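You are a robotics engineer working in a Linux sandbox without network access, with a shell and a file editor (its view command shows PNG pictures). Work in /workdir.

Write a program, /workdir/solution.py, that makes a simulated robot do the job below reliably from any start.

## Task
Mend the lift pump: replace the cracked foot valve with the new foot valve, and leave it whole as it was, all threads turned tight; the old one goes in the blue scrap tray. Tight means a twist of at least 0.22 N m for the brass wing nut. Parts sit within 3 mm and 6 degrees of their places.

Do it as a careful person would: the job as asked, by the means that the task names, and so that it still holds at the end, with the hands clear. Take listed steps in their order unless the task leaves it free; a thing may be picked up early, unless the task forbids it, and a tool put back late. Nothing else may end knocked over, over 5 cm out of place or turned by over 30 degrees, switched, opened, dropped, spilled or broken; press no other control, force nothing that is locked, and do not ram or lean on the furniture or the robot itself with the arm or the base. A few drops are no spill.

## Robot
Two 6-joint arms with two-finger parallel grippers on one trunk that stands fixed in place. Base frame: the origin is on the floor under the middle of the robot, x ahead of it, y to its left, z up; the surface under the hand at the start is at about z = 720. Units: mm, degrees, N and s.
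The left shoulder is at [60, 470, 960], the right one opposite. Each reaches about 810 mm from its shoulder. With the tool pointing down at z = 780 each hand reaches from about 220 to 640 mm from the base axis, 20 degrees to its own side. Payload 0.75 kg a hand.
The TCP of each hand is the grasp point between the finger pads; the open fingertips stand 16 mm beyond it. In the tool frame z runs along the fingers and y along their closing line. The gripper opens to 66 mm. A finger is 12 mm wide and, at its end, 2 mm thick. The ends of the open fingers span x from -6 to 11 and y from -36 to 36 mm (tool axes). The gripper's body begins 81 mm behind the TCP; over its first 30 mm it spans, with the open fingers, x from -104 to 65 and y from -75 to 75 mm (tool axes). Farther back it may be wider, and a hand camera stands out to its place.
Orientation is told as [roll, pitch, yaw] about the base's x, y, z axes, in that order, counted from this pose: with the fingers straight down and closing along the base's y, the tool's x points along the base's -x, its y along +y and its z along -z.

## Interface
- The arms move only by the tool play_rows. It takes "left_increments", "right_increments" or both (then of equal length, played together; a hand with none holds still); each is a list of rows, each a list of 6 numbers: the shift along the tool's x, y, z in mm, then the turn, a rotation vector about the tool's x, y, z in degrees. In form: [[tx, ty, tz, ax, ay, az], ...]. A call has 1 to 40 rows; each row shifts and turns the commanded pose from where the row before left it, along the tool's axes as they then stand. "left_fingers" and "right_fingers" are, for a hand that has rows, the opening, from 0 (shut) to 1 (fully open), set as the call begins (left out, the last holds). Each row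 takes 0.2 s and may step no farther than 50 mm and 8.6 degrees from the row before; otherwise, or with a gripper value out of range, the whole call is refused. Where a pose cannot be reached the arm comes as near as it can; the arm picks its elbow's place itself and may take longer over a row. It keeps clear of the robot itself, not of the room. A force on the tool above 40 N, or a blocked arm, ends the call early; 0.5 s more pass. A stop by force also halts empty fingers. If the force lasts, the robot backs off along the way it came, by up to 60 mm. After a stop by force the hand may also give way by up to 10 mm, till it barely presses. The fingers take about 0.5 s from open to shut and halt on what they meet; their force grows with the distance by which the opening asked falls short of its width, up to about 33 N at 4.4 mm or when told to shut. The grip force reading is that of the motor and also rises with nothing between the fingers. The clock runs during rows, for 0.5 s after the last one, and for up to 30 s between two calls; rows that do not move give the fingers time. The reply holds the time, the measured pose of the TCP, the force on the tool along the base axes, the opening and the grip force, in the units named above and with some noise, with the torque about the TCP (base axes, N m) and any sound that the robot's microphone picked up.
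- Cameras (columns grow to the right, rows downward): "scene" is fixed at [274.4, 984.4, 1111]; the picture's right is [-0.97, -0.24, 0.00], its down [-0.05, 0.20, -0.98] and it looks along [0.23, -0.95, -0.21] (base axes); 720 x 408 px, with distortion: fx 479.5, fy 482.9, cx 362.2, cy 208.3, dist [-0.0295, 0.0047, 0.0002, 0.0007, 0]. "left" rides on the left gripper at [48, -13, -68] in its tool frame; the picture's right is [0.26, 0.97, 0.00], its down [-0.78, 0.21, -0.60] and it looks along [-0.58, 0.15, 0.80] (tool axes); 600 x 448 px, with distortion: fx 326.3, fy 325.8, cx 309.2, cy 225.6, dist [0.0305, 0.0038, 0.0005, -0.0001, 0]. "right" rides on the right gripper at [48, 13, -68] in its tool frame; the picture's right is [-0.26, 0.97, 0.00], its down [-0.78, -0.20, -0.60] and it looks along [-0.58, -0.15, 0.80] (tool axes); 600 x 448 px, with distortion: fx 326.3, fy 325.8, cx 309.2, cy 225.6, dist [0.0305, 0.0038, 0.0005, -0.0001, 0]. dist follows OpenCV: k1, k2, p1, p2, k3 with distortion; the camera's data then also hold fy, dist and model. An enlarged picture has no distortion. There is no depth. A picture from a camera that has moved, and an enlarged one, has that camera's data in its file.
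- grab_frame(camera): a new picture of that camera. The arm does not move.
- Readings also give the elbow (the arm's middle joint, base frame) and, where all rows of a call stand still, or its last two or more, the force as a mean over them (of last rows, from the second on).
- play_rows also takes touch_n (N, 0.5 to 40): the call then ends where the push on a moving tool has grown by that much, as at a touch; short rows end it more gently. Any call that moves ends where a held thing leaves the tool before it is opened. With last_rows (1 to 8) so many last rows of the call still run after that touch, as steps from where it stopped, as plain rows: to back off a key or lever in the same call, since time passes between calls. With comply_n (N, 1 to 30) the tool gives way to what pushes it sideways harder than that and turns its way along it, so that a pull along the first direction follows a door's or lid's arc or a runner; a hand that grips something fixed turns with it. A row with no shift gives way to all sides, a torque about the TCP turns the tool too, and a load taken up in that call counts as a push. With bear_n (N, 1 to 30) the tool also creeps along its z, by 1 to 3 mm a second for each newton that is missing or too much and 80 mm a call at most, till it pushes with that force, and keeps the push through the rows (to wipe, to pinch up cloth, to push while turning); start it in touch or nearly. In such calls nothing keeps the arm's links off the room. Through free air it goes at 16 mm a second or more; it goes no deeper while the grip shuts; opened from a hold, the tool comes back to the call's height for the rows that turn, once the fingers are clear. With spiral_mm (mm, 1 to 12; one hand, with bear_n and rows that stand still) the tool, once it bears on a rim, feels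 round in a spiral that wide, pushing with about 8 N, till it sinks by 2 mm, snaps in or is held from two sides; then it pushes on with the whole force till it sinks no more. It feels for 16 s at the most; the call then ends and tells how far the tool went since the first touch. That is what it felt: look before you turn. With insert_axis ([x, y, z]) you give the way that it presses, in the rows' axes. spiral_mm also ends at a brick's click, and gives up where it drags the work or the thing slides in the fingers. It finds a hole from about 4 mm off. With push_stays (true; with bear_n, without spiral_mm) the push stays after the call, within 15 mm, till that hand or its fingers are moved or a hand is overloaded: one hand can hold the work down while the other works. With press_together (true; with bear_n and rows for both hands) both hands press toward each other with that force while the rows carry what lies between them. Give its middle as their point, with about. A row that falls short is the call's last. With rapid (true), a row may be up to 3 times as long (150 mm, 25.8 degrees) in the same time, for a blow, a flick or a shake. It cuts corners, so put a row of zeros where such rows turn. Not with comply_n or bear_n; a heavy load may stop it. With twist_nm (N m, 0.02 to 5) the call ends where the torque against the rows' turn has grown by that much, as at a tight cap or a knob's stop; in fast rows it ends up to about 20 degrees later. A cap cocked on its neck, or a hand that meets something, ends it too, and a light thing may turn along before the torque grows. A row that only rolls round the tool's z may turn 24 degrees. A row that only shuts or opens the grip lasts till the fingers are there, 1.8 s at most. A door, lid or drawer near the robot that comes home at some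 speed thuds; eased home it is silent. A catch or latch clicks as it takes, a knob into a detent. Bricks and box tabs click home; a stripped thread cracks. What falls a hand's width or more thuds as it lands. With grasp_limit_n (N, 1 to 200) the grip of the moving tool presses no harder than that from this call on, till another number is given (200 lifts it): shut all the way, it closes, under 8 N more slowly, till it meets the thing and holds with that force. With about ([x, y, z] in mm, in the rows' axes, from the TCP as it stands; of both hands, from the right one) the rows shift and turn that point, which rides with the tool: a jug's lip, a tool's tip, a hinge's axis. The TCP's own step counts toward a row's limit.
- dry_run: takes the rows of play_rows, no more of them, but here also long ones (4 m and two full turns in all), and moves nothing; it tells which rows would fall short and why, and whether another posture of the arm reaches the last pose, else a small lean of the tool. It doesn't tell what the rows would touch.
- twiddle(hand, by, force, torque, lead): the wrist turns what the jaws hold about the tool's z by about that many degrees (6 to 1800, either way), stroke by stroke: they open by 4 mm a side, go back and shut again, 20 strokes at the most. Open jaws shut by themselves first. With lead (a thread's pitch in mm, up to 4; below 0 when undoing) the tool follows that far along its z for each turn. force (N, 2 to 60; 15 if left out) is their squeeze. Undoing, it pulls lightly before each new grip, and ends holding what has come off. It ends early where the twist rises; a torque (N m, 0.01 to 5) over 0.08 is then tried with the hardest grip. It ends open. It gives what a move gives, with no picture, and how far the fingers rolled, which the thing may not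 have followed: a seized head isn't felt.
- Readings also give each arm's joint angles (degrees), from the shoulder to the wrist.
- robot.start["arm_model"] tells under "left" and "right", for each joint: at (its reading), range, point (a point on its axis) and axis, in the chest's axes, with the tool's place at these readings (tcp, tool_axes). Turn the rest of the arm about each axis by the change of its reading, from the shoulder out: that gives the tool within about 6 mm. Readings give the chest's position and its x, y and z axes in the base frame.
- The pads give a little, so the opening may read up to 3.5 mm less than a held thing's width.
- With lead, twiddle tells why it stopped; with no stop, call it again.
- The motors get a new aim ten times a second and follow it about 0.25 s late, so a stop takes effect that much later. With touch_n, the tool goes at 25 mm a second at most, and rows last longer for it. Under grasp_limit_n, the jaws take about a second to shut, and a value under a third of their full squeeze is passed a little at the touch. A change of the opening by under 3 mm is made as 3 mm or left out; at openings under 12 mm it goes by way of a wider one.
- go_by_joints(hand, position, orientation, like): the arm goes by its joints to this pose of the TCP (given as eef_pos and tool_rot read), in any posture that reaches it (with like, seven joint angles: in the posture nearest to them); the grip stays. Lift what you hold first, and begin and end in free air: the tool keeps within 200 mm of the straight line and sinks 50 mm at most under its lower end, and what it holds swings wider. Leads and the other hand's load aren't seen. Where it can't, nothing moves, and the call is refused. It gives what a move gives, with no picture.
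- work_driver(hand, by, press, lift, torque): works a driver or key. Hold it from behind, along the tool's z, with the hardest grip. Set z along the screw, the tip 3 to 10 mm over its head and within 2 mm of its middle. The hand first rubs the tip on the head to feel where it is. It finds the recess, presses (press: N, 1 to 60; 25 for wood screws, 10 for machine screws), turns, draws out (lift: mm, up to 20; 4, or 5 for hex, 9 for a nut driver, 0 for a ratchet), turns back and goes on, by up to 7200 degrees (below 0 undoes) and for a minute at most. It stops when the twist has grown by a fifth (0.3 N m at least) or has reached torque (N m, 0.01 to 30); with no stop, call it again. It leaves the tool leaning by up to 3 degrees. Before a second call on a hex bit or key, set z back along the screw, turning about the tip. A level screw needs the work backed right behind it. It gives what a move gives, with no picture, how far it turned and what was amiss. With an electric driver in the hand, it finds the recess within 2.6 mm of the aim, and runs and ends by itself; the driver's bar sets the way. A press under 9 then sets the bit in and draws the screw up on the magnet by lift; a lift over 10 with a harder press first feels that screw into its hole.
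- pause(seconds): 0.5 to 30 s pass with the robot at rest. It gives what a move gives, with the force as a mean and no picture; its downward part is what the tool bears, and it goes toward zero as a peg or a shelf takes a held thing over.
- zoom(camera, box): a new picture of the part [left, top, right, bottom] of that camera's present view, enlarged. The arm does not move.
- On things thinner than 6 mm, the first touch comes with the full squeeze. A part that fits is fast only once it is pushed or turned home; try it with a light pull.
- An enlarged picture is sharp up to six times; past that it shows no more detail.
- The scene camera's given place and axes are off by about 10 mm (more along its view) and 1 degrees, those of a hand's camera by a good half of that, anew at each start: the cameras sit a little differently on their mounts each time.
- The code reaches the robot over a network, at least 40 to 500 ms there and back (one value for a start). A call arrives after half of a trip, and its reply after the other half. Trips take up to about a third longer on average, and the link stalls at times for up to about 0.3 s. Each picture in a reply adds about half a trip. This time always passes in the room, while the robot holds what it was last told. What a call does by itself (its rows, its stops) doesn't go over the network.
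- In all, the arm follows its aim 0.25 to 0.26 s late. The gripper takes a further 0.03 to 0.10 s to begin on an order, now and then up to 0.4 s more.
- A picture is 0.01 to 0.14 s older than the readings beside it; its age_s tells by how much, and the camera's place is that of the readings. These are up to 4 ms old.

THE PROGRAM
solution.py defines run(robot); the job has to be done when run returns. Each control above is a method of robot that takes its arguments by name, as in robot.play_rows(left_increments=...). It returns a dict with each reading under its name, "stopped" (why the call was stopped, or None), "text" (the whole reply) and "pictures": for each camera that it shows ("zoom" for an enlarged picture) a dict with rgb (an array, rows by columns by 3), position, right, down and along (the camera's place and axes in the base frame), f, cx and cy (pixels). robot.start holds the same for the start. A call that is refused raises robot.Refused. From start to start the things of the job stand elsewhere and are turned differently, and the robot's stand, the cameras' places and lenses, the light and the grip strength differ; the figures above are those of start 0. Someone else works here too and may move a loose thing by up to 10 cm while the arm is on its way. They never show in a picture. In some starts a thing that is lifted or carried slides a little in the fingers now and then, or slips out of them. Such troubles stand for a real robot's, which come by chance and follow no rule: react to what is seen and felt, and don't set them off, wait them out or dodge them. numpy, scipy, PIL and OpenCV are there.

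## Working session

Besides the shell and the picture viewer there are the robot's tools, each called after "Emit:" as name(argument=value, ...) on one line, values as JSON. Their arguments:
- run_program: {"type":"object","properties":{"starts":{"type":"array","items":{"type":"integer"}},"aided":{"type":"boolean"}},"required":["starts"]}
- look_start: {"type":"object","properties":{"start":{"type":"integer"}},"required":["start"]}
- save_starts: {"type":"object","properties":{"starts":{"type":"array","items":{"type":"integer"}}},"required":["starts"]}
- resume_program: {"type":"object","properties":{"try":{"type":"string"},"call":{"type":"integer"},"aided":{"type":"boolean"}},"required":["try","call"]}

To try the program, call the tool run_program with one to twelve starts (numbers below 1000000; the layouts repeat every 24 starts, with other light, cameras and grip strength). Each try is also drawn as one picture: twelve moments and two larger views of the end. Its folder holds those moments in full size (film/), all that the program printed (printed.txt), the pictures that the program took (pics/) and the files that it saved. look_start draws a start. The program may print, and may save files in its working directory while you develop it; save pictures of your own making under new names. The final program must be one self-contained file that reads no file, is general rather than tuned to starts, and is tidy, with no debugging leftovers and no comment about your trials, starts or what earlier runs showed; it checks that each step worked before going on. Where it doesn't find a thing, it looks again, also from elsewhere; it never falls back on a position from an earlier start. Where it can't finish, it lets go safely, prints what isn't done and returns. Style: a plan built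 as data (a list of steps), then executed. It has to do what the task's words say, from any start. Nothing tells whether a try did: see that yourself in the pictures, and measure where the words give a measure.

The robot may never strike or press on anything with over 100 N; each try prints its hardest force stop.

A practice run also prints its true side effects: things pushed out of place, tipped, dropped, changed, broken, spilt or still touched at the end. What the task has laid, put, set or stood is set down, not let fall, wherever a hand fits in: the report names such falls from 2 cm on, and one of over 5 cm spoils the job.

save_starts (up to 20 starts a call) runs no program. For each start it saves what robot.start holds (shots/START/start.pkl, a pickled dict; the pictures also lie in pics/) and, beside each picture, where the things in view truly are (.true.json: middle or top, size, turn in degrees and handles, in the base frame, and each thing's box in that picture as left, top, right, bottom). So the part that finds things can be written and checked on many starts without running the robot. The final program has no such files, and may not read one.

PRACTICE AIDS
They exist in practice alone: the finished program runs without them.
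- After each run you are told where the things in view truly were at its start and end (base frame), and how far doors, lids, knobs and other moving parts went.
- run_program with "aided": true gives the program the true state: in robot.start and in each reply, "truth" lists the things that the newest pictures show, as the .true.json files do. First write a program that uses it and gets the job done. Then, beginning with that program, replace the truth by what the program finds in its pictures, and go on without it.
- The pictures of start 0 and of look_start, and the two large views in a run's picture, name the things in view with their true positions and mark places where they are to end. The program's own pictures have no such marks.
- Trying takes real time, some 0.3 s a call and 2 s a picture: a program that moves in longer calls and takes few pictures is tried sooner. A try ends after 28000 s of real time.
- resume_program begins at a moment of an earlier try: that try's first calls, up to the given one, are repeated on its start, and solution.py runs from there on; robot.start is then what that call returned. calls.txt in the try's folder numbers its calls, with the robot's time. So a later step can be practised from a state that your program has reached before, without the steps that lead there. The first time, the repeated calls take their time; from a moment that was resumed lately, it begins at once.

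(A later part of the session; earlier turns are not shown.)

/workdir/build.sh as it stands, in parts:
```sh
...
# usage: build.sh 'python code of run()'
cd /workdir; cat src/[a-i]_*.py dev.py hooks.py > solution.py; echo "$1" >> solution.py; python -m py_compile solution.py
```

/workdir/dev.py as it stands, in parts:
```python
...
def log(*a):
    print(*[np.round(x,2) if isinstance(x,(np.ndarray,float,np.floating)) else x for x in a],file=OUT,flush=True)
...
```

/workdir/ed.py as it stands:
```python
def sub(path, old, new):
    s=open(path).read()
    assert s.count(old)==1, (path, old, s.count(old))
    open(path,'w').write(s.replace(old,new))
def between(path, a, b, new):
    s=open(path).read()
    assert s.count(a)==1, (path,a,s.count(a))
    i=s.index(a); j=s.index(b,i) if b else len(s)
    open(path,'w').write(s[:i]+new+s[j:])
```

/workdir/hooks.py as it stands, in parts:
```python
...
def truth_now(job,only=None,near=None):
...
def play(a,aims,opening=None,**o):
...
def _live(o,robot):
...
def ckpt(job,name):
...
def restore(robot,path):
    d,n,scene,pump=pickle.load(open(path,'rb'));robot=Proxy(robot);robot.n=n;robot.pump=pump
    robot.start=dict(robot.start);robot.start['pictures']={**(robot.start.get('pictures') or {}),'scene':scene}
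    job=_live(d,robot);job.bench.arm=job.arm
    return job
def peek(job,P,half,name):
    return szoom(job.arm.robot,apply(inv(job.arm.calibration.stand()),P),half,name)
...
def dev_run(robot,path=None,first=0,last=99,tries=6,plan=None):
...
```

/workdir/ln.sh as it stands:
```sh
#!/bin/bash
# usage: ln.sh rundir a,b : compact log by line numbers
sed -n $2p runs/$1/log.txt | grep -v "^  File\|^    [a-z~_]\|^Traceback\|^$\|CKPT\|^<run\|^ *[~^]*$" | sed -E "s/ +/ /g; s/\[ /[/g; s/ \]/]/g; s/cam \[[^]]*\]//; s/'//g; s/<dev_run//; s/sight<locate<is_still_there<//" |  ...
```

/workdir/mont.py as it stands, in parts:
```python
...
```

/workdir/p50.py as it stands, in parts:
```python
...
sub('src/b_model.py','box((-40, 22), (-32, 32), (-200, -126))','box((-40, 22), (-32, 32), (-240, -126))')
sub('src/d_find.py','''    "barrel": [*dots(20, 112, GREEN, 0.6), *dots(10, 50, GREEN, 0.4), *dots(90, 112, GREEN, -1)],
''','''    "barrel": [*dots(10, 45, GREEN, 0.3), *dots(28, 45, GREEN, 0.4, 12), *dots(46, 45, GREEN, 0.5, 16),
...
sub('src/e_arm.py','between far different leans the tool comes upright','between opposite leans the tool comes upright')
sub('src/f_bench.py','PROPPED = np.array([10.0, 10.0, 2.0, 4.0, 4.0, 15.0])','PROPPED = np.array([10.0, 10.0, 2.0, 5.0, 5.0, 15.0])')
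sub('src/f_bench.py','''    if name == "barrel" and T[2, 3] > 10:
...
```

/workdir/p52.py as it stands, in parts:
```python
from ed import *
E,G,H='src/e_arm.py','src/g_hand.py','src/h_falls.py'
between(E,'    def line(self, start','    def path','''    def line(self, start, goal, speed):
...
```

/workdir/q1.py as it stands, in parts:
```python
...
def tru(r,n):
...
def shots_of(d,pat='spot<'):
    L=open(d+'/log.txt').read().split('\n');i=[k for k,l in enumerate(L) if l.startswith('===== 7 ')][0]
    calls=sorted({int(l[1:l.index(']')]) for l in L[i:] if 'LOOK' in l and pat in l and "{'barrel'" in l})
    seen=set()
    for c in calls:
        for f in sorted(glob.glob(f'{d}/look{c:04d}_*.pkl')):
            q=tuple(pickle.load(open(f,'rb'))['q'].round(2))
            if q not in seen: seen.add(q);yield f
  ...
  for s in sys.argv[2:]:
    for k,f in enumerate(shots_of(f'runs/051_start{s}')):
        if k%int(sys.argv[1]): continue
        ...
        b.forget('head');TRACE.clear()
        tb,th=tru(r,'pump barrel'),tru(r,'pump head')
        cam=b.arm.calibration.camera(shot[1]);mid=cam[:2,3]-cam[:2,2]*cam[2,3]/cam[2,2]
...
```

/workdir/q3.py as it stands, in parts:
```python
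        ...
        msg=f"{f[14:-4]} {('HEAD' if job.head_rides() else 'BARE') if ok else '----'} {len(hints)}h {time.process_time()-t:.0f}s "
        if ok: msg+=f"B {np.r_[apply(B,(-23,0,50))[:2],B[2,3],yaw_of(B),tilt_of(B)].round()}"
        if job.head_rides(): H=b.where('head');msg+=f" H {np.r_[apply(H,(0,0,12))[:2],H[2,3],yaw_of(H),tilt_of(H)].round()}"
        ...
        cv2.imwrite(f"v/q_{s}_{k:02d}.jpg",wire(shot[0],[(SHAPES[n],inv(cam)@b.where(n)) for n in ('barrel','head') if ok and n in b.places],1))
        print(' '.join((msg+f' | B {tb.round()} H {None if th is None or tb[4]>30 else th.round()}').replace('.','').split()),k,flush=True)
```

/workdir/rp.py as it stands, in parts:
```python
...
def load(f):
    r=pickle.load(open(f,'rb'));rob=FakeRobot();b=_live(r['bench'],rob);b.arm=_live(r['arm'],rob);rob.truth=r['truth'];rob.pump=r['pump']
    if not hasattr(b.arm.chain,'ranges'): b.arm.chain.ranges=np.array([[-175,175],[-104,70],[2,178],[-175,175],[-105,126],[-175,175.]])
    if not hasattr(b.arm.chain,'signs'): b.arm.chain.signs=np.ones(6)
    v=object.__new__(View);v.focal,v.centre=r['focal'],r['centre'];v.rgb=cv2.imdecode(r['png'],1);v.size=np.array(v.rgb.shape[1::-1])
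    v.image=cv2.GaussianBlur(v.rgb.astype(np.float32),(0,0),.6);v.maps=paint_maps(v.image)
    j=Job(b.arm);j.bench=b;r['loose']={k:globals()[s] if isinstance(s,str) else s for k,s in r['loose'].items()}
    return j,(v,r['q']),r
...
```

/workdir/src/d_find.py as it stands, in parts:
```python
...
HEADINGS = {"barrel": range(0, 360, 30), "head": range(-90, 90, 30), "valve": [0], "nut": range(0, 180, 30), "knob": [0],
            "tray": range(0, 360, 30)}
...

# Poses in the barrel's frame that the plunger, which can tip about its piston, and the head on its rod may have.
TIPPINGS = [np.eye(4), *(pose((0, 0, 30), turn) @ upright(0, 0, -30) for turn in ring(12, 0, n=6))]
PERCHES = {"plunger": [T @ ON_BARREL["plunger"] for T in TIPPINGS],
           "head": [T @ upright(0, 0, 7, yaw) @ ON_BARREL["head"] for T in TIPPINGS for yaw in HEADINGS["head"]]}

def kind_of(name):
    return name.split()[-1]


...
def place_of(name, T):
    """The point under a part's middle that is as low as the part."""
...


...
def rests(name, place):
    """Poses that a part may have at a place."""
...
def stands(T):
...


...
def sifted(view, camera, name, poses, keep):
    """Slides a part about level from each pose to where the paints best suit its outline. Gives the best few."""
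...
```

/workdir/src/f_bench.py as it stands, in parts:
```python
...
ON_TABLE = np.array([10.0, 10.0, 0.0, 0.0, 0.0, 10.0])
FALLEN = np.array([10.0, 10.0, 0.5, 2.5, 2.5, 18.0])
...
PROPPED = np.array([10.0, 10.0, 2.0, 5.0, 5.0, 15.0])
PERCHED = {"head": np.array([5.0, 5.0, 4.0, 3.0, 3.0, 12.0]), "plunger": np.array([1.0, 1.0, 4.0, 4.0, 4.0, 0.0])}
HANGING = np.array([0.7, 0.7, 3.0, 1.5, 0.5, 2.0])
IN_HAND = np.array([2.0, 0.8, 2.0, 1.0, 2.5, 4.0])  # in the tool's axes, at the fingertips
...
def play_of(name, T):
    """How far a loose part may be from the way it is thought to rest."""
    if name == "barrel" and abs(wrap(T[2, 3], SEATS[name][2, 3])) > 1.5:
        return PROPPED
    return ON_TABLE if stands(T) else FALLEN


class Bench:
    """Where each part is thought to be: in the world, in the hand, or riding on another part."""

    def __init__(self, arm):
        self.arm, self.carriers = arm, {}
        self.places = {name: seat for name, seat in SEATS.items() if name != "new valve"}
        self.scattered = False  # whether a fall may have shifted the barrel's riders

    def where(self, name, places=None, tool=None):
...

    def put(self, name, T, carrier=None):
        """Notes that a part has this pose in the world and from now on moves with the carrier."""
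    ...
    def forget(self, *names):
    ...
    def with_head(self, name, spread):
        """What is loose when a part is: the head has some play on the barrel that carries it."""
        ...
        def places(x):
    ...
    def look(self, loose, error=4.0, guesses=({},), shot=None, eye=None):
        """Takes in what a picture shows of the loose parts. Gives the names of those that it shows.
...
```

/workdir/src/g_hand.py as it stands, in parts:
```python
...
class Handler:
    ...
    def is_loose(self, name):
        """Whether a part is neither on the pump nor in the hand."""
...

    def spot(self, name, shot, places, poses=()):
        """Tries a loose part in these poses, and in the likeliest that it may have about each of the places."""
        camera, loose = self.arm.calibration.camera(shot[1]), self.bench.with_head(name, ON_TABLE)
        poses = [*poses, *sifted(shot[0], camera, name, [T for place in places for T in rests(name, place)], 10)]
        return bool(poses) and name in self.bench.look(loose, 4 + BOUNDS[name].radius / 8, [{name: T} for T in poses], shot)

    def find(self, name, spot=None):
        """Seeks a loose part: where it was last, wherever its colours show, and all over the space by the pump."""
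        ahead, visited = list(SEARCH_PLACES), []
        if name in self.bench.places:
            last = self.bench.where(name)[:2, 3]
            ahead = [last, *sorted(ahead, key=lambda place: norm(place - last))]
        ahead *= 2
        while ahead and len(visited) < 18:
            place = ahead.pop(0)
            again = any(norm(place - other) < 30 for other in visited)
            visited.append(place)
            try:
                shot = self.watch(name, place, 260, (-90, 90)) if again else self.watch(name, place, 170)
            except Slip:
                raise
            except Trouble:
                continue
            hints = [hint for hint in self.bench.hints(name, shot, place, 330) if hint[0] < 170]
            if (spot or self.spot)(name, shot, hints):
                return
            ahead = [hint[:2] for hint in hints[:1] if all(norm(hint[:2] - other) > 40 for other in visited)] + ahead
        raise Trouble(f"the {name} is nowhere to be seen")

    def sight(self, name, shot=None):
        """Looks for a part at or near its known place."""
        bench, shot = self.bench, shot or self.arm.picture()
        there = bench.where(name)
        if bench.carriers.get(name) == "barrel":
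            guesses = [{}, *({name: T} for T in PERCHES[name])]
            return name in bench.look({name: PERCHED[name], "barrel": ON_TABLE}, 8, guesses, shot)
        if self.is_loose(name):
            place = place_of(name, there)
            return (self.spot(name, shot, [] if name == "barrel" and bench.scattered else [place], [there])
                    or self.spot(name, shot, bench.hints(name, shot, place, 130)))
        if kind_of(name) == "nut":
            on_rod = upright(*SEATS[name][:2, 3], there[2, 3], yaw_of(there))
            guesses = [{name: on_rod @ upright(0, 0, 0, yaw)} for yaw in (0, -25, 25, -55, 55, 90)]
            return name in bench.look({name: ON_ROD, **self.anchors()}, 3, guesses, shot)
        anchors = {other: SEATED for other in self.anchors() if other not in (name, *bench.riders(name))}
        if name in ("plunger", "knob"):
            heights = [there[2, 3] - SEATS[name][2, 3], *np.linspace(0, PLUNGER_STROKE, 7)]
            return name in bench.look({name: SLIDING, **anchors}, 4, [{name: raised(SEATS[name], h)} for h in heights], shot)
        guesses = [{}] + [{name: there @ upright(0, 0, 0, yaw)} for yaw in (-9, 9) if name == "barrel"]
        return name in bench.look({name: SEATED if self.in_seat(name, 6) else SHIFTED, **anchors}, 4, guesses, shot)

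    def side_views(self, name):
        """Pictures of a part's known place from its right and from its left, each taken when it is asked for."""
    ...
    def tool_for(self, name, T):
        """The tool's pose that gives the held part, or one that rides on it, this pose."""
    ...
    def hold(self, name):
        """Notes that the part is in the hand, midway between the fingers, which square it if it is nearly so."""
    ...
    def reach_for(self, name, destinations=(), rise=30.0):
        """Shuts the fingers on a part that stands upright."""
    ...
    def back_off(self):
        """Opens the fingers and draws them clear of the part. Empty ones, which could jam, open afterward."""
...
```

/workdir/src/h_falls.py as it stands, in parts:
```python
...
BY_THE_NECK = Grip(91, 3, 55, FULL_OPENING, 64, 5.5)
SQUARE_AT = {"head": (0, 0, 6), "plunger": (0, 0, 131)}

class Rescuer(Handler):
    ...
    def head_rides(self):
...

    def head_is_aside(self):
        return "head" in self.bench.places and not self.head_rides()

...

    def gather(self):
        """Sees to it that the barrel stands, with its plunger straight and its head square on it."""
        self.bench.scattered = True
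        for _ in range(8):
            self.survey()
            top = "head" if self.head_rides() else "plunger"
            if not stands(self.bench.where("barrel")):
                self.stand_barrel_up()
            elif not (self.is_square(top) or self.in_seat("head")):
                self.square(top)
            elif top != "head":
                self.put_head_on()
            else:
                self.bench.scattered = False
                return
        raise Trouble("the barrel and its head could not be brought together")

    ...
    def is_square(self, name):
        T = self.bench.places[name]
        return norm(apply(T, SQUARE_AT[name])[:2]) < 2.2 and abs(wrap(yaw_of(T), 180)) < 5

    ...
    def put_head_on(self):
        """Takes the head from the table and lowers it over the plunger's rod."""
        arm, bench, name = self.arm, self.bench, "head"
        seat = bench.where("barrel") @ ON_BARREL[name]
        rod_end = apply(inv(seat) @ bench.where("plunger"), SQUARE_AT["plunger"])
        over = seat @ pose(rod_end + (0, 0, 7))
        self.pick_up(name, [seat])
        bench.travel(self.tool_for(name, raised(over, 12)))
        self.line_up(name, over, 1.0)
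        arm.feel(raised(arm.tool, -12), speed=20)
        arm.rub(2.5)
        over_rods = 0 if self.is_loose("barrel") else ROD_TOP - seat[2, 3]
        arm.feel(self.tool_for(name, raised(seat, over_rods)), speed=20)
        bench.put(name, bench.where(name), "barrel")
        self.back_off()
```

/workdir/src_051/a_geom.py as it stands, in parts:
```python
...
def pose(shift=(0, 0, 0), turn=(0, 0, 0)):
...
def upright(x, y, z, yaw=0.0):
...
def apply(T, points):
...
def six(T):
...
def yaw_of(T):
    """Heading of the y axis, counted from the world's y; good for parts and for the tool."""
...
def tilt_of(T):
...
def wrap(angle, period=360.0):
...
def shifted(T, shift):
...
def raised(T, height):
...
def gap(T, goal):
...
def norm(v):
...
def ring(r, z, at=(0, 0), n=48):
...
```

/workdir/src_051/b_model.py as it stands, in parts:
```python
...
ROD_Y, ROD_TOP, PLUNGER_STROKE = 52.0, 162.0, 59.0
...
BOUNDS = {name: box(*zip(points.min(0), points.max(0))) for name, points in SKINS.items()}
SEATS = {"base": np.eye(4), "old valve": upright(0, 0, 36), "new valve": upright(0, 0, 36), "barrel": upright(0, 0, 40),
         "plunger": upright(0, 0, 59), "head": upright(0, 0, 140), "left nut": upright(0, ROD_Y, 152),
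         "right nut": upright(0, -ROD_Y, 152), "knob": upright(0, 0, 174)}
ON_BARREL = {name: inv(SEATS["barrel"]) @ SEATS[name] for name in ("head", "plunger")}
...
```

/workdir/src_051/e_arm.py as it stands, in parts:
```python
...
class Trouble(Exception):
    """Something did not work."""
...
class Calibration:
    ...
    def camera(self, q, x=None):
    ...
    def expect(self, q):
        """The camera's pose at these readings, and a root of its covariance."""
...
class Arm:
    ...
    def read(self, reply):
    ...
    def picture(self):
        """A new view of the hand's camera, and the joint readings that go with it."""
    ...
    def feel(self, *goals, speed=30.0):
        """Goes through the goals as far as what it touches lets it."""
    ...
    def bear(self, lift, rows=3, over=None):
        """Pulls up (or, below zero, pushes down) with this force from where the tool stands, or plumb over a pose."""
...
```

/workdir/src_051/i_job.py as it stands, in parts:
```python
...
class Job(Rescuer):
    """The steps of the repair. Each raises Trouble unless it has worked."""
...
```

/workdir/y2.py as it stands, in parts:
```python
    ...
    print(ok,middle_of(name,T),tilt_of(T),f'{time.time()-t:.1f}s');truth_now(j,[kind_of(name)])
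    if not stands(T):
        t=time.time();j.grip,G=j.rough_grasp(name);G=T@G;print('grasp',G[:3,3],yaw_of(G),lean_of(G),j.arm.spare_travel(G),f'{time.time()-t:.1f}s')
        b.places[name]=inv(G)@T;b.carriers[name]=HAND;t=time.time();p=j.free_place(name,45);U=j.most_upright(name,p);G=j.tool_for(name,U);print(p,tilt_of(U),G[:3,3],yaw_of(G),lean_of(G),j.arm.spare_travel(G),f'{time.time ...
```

```bash
cd /workdir && cat > e3.py <<'EOF'
from ed import *
f='src/h_falls.py'
between(f,'    def head_is_aside','    def gather','''    def likeliest(self, shot, guesses):
        """Of guesses at the barrel, each with or without the head, the one that fits a picture best, and its merit."""
        self.arm.calibration.expect(shot[1])
        fits = [self.bench.fit(shot, {name: ASTRAY[name] for name in guess}, guess, 10) for guess in guesses]
        fit = max(fits, key=lambda f: f.merit(range(len(f.guess))) + 3 * (f is fits[0]))
        return {name: fit.places[name] for name in fit.guess}, fit.merit(range(len(fit.guess)))

    def with_head_on(self, shot, barrel, lift):
        """Seeks the head so high over a barrel that stands about so, then shifts and turns the barrel under it."""
        heads = [barrel @ upright(0, 0, lift, yaw) @ ON_BARREL["head"] for yaw in range(0, 180, 15)]
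        heads = [heads[0], *sifted(shot[0], self.arm.calibration.camera(shot[1]), "head", heads, 3)]
        guess, _ = self.likeliest(shot, [{"barrel": shifted(barrel, (*gap(barrel, T)[:2], 0)), "head": T} for T in heads])
        for moves in (map(pose, ((0, 0, 0), *ring(13, 0, n=6))), (upright(0, 0, 0, yaw) for yaw in HEADINGS["barrel"])):
            guess, merit = self.likeliest(shot, [{**guess, "barrel": guess["barrel"] @ move} for move in moves])
            if merit < 0:
                break
        return guess

    def make_out(self, shots, places):
        """Tries the barrel, bare and with its head on, in its seat and about these places, on all the pictures."""
        bench, seat, guesses = self.bench, SEATS["barrel"], []
        if self.head_rides():
            bench.forget("head")
        starts = [] if "head" in bench.places else [(seat, 0), (seat, ON_RODS), *((pose(place), 0) for place in places)]
        for shot in shots:
            guesses.append(self.likeliest(shot, [{"barrel": T} for T in (seat, *self.likely_rests("barrel", shot, places))])[0])
            guesses += [self.with_head_on(shot, *start) for start in starts]
        guess = max(guesses, key=lambda guess: sum(self.likeliest(shot, [guess])[1] for shot in shots))
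        seen = [name for shot in shots for name in bench.look({name: ASTRAY[name] for name in guess}, 6, [guess], shot)]
        if "head" in seen:
            bench.put("head", bench.where("head"), "barrel")
        return "barrel" in seen

    def survey(self):
        """Finds out how the barrel rests and, if it stands, where its head and plunger are."""
        bench = self.bench
        bench.places["plunger"] = ON_BARREL["plunger"]
        self.find("barrel", lambda _, shot, places: self.make_out([shot], places))
        shots = list(self.side_views("barrel"))
        if not self.make_out(shots, [place_of("barrel", bench.where("barrel"))]):
            raise Trouble("the pictures of the barrel do not agree")
        if stands(bench.where("barrel")) and not self.head_rides():
            for shot in shots:
                self.sight("plunger", shot)
            if "head" not in bench.places:
                self.find("head")

''')
sub(f,'''SQUARE_AT =''','''ON_RODS = ROD_TOP - SEATS["head"][2, 3]
SQUARE_AT =''')
sub(f,'''        over_rods = 0 if self.is_loose("barrel") else ROD_TOP - seat[2, 3]
        arm.feel(self.tool_for(name, raised(seat, over_rods)), speed=20)''','''        arm.feel(self.tool_for(name, raised(seat, 0 if self.is_loose("barrel") else ON_RODS)), speed=20)''')
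sub(f,'''< 2.2 and abs(wrap(yaw_of(T), 180)) < 5''','''< 3 and abs(wrap(yaw_of(T), 180)) < 7''')
f='src/f_bench.py'
sub(f,'''PERCHED = {"head": np.array([5.0, 5.0, 4.0, 3.0, 3.0, 12.0]), "plunger": np.array([1.0, 1.0, 4.0, 4.0, 4.0, 0.0])}
''','''ASTRAY = {"barrel": ON_TABLE, "head": np.array([5.0, 5.0, 2.0, 4.0, 4.0, 12.0]),
          "plunger": np.array([1.0, 1.0, 4.0, 4.0, 4.0, 0.0])}
''')
f='src/g_hand.py'
between(f,'    def spot(self','    def find(','''    def likely_rests(self, name, shot, places):
        poses = [T for place in places for T in rests(name, place)]
        return sifted(shot[0], self.arm.calibration.camera(shot[1]), name, poses, 10)

    def spot(self, name, shot, places, poses=()):
        """Tries a loose part in these poses, and in the likeliest that it may have about each of the places."""
        guesses = [{name: T} for T in (*poses, *self.likely_rests(name, shot, places))]
        loose = self.bench.with_head(name, ON_TABLE)
        return bool(guesses) and name in self.bench.look(loose, 4 + BOUNDS[name].radius / 8, guesses, shot)

''')
sub(f,'''            guesses = [{}, *({name: T} for T in PERCHES[name])]
            return name in bench.look({name: PERCHED[name], "barrel": ON_TABLE}, 8, guesses, shot)''','''            guesses = [{}, *({name: T} for T in TIPPED if name == "plunger")]
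            return name in bench.look({name: ASTRAY[name], "barrel": ON_TABLE}, 8, guesses, shot)''')
f='src/d_find.py'
between(f,"# Poses in the barrel's frame","def kind_of",'''# The plunger can tip about its piston.
TIPPED = [pose((0, 0, 30), turn) @ upright(0, 0, -30) @ ON_BARREL["plunger"] for turn in ring(12, 0, n=6)]


''')
EOF
python e3.py && ./mk.sh && cat > q4.py <<'EOF'
from q1 import *
import re
def pairs(d):
    L=open(d+'/log.txt').read().split('\n');i=[k for k,l in enumerate(L) if l.startswith('===== 7 ')][0]
    for c in sorted({int(l[1:l.index(']')]) for l in L[i:] if 'LOOK' in l and 'sight<survey' in l}):
        fs={}
        for f in sorted(glob.glob(f'{d}/look{c:04d}_*.pkl'),key=lambda f:int(f[:-4].split('_')[-1])): fs.setdefault(tuple(pickle.load(open(f,'rb'))['q'].round(2)),f)
        if len(fs)==2: yield list(fs.values())
for s in sys.argv[1:]:
    for k,fs in enumerate(pairs(f'runs/051_start{s}')):
        job,shot,r=load(fs[0]);shots=[shot,load(fs[1])[1]];b=job.bench;b.scattered=True
        tb,th=tru(r,'pump barrel'),tru(r,'pump head')
        if tb is None or norm(tb[:2]-b.where('barrel')[:2,3])>90: continue
        t=time.process_time()
        ok=job.make_out(shots,[place_of('barrel',b.where('barrel'))]);B=b.where('barrel')
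        msg=f"{fs[0][14:-4]} {('HEAD' if job.head_rides() else 'BARE') if ok else '----'} {time.process_time()-t:.0f}s "
        if ok: msg+=f"B {np.r_[apply(B,(-23,0,50))[:2],B[2,3],yaw_of(B),tilt_of(B)].round()}"
        if job.head_rides(): H=b.where('head');msg+=f" H {np.r_[apply(H,(0,0,12))[:2],H[2,3],yaw_of(H),tilt_of(H)].round()} {job.is_square('head')}"
        print(' '.join((msg+f' | B {tb.round()} H {None if th is None or tb[4]>30 else th.round()}').replace('.','').split()),flush=True)
EOF
(timeout 550 python q4.py 101 102 104 108 110 > v/o1.txt 2>&1 &) ; timeout 550 python q4.py 107 111 106 109 > v/o2.txt 2>&1; cat v/o1.txt v/o2.txt | sed 's/look0//'
```

```text
101/380_51 BARE 19s B [-144 -32 25 180 88] | B [-144 -31 -7 178 88] H None
101/444_69 HEAD 11s B [-185 307 0 -7 0] H [-176 286 102 122 11] False | B [-184 306 0 -8 0] H [-175 284 88 122 11]
101/463_79 HEAD 10s B [-171 298 0 25 0] H [-152 287 101 0 9] False | B [-170 297 0 26 0] H [-151 286 90 -180 9]
101/482_89 BARE 11s B [-100 238 27 156 92] | B [-100 238 -19 150 90] H None
102/312_58 BARE 13s B [-190 6 23 -13 90] | B [-191 6 -19 -15 90] H None
102/373_75 HEAD 11s B [-123 313 0 177 0] H [-127 300 100 99 9] False | B [-122 311 0 177 0] H [-128 299 90 99 10]
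102/389_83 HEAD 11s B [-123 314 0 179 0] H [-145 312 100 -2 0] True | B [-122 312 0 179 0] H [-145 310 100 178 0]
104/318_51 BARE 16s B [-125 -25 24 -5 91] | B [-125 -23 -19 -9 90] H None
104/354_68 BARE 17s B [-124 -27 18 -11 89] | B [-125 -23 -19 -9 90] H None
104/390_85 BARE 20s B [-125 -25 24 -6 91] | B [-125 -23 -19 -9 90] H None
110/351_52 BARE 14s B [-160 -41 27 -13 93] | B [-160 -40 -10 -40 90] H None
110/389_68 BARE 9s B [-124 319 26 21 90] | B [-124 318 -19 19 90] H None
110/412_79 BARE 9s B [-124 319 25 22 90] | B [-124 318 -19 19 90] H None
110/439_90 HEAD 11s B [-105 321 0 -114 0] H [-120 322 101 156 11] False | B [-105 319 0 -115 0] H [-120 320 89 -24 11]
110/493_110 HEAD 11s B [-102 318 0 -117 0] H [-113 299 99 116 0] False | B [-101 316 0 -117 0] H [-113 298 100 -64 0]
107/368_84 HEAD 47s B [-25 1 45 -1 0] H [ 0 -0 140 -1 1] True | B [-23 0 40 0 0] H [ 0 0 140 -1 0]
111/418_55 HEAD 50s B [-24 -2 40 0 0] H [ -1 -0 140 0 1] True | B [-24 -1 40 1 0] H [ -1 0 140 0 0]
111/468_87 BARE 4s B [-24 -1 45 -0 3] | B [-24 -1 40 1 0] H [ -1 0 140 0 0]
111/532_112 HEAD 46s B [-24 -1 40 0 0] H [ -0 0 141 -180 1] True | B [-24 0 40 1 0] H [ 0 0 140 0 0]
111/579_128 HEAD 24s B [-159 -15 0 36 0] H [-144 -13 101 49 4] False | B [-158 -15 0 37 0] H [-144 -13 98 49 3]
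111/593_135 HEAD 22s B [-159 -18 0 32 0] H [-144 -13 101 49 4] False | B [-158 -15 0 37 0] H [-144 -13 98 49 3]
111/603_140 HEAD 24s B [-159 -19 0 30 0] H [-144 -13 101 49 4] False | B [-158 -15 0 37 0] H [-144 -13 98 49 3]
106/320_51 BARE 20s B [-140 -36 21 40 95] | B [-145 -31 -19 19 90] H None
106/342_63 BARE 20s B [-141 -36 22 57 96] | B [-145 -31 -19 19 90] H None
106/371_74 HEAD 11s B [-161 294 0 30 0] H [-131 285 100 114 11] False | B [-160 293 0 30 0] H [-131 284 95 -66 11]
106/397_84 HEAD 11s B [-153 293 0 53 0] H [-136 307 100 31 0] False | B [-153 291 0 53 0] H [-135 305 100 31 0]
106/417_91 HEAD 11s B [-153 294 0 56 0] H [-139 310 101 53 0] False | B [-152 292 0 56 0] H [-138 308 100 53 0]
106/437_99 HEAD 10s B [-153 294 0 56 0] H [-140 312 101 50 0] True | B [-152 292 0 57 0] H [-139 310 100 50 0]
106/455_106 HEAD 10s B [-153 294 0 56 0] H [-140 313 101 52 0] True | B [-152 292 0 57 0] H [-139 310 100 52 0]
106/478_116 HEAD 20s B [-160 -3 0 53 0] H [-142 21 101 59 0] False | B [-160 -3 0 53 0] H [-141 20 100 60 0]
106/495_124 HEAD 21s B [-160 -3 0 53 0] H [-144 19 102 59 0] False | B [-160 -3 0 52 0] H [-143 18 100 60 0]
106/505_130 HEAD 19s B [-160 -3 0 53 0] H [-143 18 101 60 0] False | B [-160 -3 0 52 0] H [-143 18 100 60 0]
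106/524_137 HEAD 20s B [-160 -4 0 52 0] H [-143 16 101 50 0] True | B [-160 -4 0 52 0] H [-143 16 100 49 0]
106/541_145 HEAD 20s B [-160 -4 0 52 0] H [-144 15 101 50 0] True | B [-160 -4 0 52 0] H [-143 15 100 50 0]
106/551_150 HEAD 21s B [-160 -4 0 52 0] H [-144 15 101 50 0] True | B [-160 -4 0 52 0] H [-143 15 100 50 0]
109/355_67 HEAD 41s B [-22 -1 43 1 2] H [ 0 0 141 -180 0] True | B [-23 -1 40 1 0] H [ 0 0 140 0 0]
```

```bash
cd /workdir && python - <<'EOF'
from ed import *
between('src/f_bench.py','    if name == "barrel" and abs(wrap','class Bench','''    if not stands(T):
        return FALLEN
    return PROPPED if name == "barrel" and min(T[2, 3], abs(T[2, 3] - SEATS[name][2, 3])) > 1.5 else ON_TABLE


''')
sub('hooks.py',"job=_live(d,robot);job.bench.arm=job.arm\n","job=_live(d,robot);job.bench.arm=job.arm\n    if not hasattr(job.bench,'scattered'): job.bench.scattered=job.__dict__.get('scattered',False)\n")
sub('rp.py',"    j=Job(b.arm);j.bench=b;","    b.__dict__.setdefault('scattered',False);j=Job(b.arm);j.bench=b;")
EOF
grep CKPT runs/051_start101/log.txt | tail -5; cat > plan.py <<'EOF'
def tr(job,tag):
    job.arm.picture();log(tag);truth_now(job,['barrel','head','plunger'])
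def exp(job):
    arm,bench=job.arm,job.bench;job.back_off();job.survey();name='head'
    def proper(): return bench.where("barrel") @ upright(0, 0, 100)
    job.reach_for(name,[proper()],0);T=proper();log('barrel',six(bench.where('barrel')));job.hold(name);log('hold',six(bench.places[name]))
    start=arm.tool;goal=job.tool_for(name,T);tr(job,'gripped');ckpt(job,'gripped');P=T[:3,3]-(0,0,20);peek(job,P,90,'a')
    line=list(arm.line(start,goal,30))
    for k in range(1,6):
        arm.feel(line[round(k*len(line)/5)-1],speed=10);tr(job,k)
    peek(job,P,90,'b')
    for k in range(3): arm.play([arm.aim]*20);tr(job,'wait')
    for f in (8,16,24): arm.bear(-f,over=goal);tr(job,f)
    peek(job,P,90,'c');bench.put(name,T,'barrel');job.back_off();tr(job,'end')
def run(robot): dev_run(robot,'/workdir/runs/051_start101/ck_fail7_2.pkl',plan=[('exp',exp)],tries=1)
EOF
./mk.sh
```

```text
CKPT 7 call 359
CKPT fail7_0 call 370
CKPT fail7_1 call 395
CKPT fail7_2 call 434
CKPT fail7_3 call 497
```

Emit:
resume_program(try="051_start101", call=434, aided=true)

```text
start 101: the program ran to its end; ended at 819 s after 45 calls; force stops 0; side effects: none; picture: runs/052_start101/film.png
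truly, at the start (base frame, mm): new foot valve middle [348.0, 363.0, 732.0], turned -8.0 degrees; pump barrel middle [482.0, 330.0, 810.0], turned -90.0 degrees; pump plunger middle [505.0, 330.0, 844.0], turned -90.0 degrees; pump head middle [505.0, 330.0, 872.0], turned -90.0 degrees; brass wing nut middle [505.0, 382.0, 884.0], turned -90.0 degrees; brass wing nut middle [505.0, 278.0, 884.0], turned -90.0 degrees; red pump knob middle [505.0, 330.0, 913.0], turned -90.0 degrees; blue scrap tray top [430.0, 10.0, 724.0], turned -90.0 degrees; blue scrap tray middle [430.0, 10.0, 734.0], turned -90.0 degrees
truly, at the end (base frame, mm): new foot valve middle [348.0, 370.0, 732.0], turned -10.0 degrees; pump barrel middle [351.0, 608.0, 770.0], turned 38.0 degrees; pump plunger middle [341.0, 630.0, 802.0], turned 42.0 degrees; pump head middle [342.0, 631.0, 832.0], turned -90.0 degrees; brass wing nut middle [471.0, 157.0, 733.0], turned -130.0 degrees; red pump knob middle [367.0, 209.0, 738.0], turned -108.0 degrees; cracked foot valve middle [505.0, 330.0, 768.0], turned -90.0 degrees; blue scrap tray top [430.0, 10.0, 724.0], turned -90.0 degrees; pale roller middle [520.0, -497.0, 793.0], turned -90.0 degrees; brass bush middle [395.0, -490.0, 731.0], turned -90.0 degrees; brass bush middle [325.0, -496.0, 731.0], turned -90.0 degrees; pale roller middle [520.0, -575.0, 793.0], turned -90.0 degrees; brass bush middle [395.0, -558.0, 731.0], turned -90.0 degrees; brass bush middle [325.0, -564.0, 731.0], turned -90.0 degrees; brass bush middle [395.0, -626.0, 731.0], turned -90.0 degrees; dark king roller middle [520.0, -653.0, 805.0], turned -90.0 degrees
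done
```

```bash
cd /workdir && W=150 ./ln.sh 052_start101 1,999 | tail -n +22 | sed 's/truth pump//' | tail -80; python mont.py v/a.png 3 600 runs/052_start101/z*.png
```

```text
 head [-173.79 287.66 101.95 122.48] tilt 11 [-6.16 -9.05]
  head [-175. 284.] z [88. 138.] yaw 122.0 tilt 11
[446] t=778 settle<adjust<close_in tips [-177. 282.23 136.12] yaw -117 q6 -135 lean 10.8  F [2 0 4] Tz 0.0 w 43.8
[447] LOOK close_in<reach_for [head, barrel]  {head: (229, 179), barrel: (69, 69), base: (0, 0)} 0.1s
 head [-173.9 287.34 101.97 122.49] tilt 11 [-6.28 -8.76]
  head [-175. 284.] z [88. 138.] yaw 122.0 tilt 11
[448] t=780 feel<close_in<reach_for tips [-176.76 282.69 116.92] yaw -117 q6 -134 lean 10.9  F [2 1 4] Tz -0.04 w 43.8
[449] t=782 grip<shut_on<reach_for<exp tips [-176.68 282.9 116.64] yaw -117 q6 -134 lean 11.0  F [2 -1 6] Tz 0.1 w 23.7
barrel [-161.98 303.41 0. 0. 0. -7.62]
hold [2.36 -0. 31.4 -155.89 89.87 -0.17]
gripped
  barrel [-184. 305.] z [0. 100.] yaw -7.0 tilt 0
  plunger [-170. 290.] z [12. 155.] yaw -5.0 tilt 15
  head [-174. 284.] z [88. 138.] yaw 131.0 tilt 11
[452] t=784 feel<exp tips [-172.83 285.79 118.17] yaw -82 q6 -96 lean 9.5  F [-6 -2 -1] Tz -0.23 w 23.7
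1
  barrel [-188. 303.] z [0. 101.] yaw 9.0 tilt 1
  plunger [-170. 294.] z [13. 155.] yaw 12.0 tilt 13
  head [-172. 287.] z [90. 138.] yaw 165.0 tilt 10
[454] t=787 feel<exp tips [-172.06 292.02 118.63] yaw -33 q6 -53 lean 6.8  F [-5 -2 -1] Tz -0.27 w 23.7
2
  barrel [-197. 292.] z [0. 101.] yaw 43.0 tilt 0
  plunger [-176. 298.] z [14. 154.] yaw 47.0 tilt 11
  head [-174. 292.] z [94. 135.] yaw -145.0 tilt 7
[456] t=790 feel<exp tips [-168.95 301.07 118.07] yaw 27 q6 -2 lean 3.6  F [-7 -2 3] Tz -0.21 w 23.7
3
  barrel [-186. 278.] z [0. 100.] yaw 83.0 tilt 0
  plunger [-176. 299.] z [14. 152.] yaw 87.0 tilt 8
  head [-171. 298.] z [97. 132.] yaw -85.0 tilt 5
[458] t=793 feel<exp tips [-167.47 304.54 117.67] yaw 77 q6 44 lean 1.4  F [5 4 -4] Tz -0.14 w 23.7
4
  barrel [-167. 274.] z [0. 100.] yaw 114.0 tilt 0
  plunger [-171. 298.] z [16. 151.] yaw 118.0 tilt 6
  head [-168. 300.] z [98. 128.] yaw -35.0 tilt 3
[460] t=795 feel<exp tips [-163.35 306.79 116.32] yaw 112 q6 81 lean 0.1  F [-9 -3 4] Tz -0.11 w 23.7
5
  barrel [-154. 278.] z [0. 100.] yaw 128.0 tilt 0
  plunger [-164. 300.] z [15. 150.] yaw 132.0 tilt 5
  head [-162. 302.] z [99. 126.] yaw 0.0 tilt 1
[463] t=800 exp tips [-163.35 306.79 116.32] yaw 112 q6 81 lean 0.1  F [-7 -3 3] Tz -0.13 w 23.7
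wait
  barrel [-154. 278.] z [0. 100.] yaw 128.0 tilt 0
  plunger [-164. 300.] z [15. 150.] yaw 132.0 tilt 5
  head [-162. 302.] z [99. 126.] yaw 0.0 tilt 1
[465] t=805 exp tips [-163.35 306.79 116.32] yaw 112 q6 81 lean 0.1  F [-9 -2 4] Tz -0.14 w 23.7
wait
  barrel [-154. 278.] z [0. 100.] yaw 128.0 tilt 0
  plunger [-164. 300.] z [15. 150.] yaw 132.0 tilt 5
  head [-162. 302.] z [99. 126.] yaw 0.0 tilt 1
[467] t=810 exp tips [-163.35 306.79 116.32] yaw 112 q6 81 lean 0.1  F [-8 -2 3] Tz -0.11 w 23.7
wait
  barrel [-154. 278.] z [0. 100.] yaw 128.0 tilt 0
  plunger [-164. 300.] z [15. 150.] yaw 132.0 tilt 5
  head [-162. 302.] z [99. 126.] yaw 0.0 tilt 1
[469] t=811 bear<exp tips [-163.2 306.73 116.14] yaw 112 q6 81 lean 0.1  F [4 2 12] Tz -0.06 w 23.7
8
  barrel [-154. 278.] z [0. 100.] yaw 128.0 tilt 0
  plunger [-164. 300.] z [15. 150.] yaw 132.0 tilt 5
  head [-162. 302.] z [99. 126.] yaw 0.0 tilt 1
[471] t=813 bear<exp tips [-163.36 306.43 115.89] yaw 112 q6 81 lean 0.2  F [3 2 18] Tz 0.07 w 23.7
16
  barrel [-154. 278.] z [0. 100.] yaw 128.0 tilt 0
  plunger [-164. 300.] z [15. 150.] yaw 132.0 tilt 5
  head [-162. 302.] z [99. 125.] yaw 0.0 tilt 1
[473] t=814 bear<exp tips [-164.06 305.62 114.92] yaw 112 q6 81 lean 0.3  F [5 5 23] Tz 0.04 w 23.7
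24
  barrel [-154. 278.] z [0. 100.] yaw 128.0 tilt 0
  plunger [-164. 300.] z [15. 150.] yaw 132.0 tilt 4
  head [-163. 301.] z [100. 124.] yaw 0.0 tilt 0
[476] t=816 bear<relax<back_off<exp tips [-164.18 305.64 115.22] yaw 112 q6 81 lean 0.3  F [2 1 3] Tz -0.06 w 23.7
[477] t=817 grip<back_off<exp tips [-163.04 306.1 115.44] yaw 113 q6 81 lean 0.5  F [3 2 0] Tz -0.07 w 43.8
[478] t=819 move<back_off<exp tips [-162.35 306.28 149.58] yaw 112 q6 81 lean 0.9  F [0 0 -5] Tz 0.1 w 43.8
end
  barrel [-154. 278.] z [0. 100.] yaw 128.0 tilt 0
  plunger [-164. 300.] z [15. 150.] yaw 132.0 tilt 4
  head [-163. 301.] z [100. 124.] yaw 0.0 tilt 0
real 102
```

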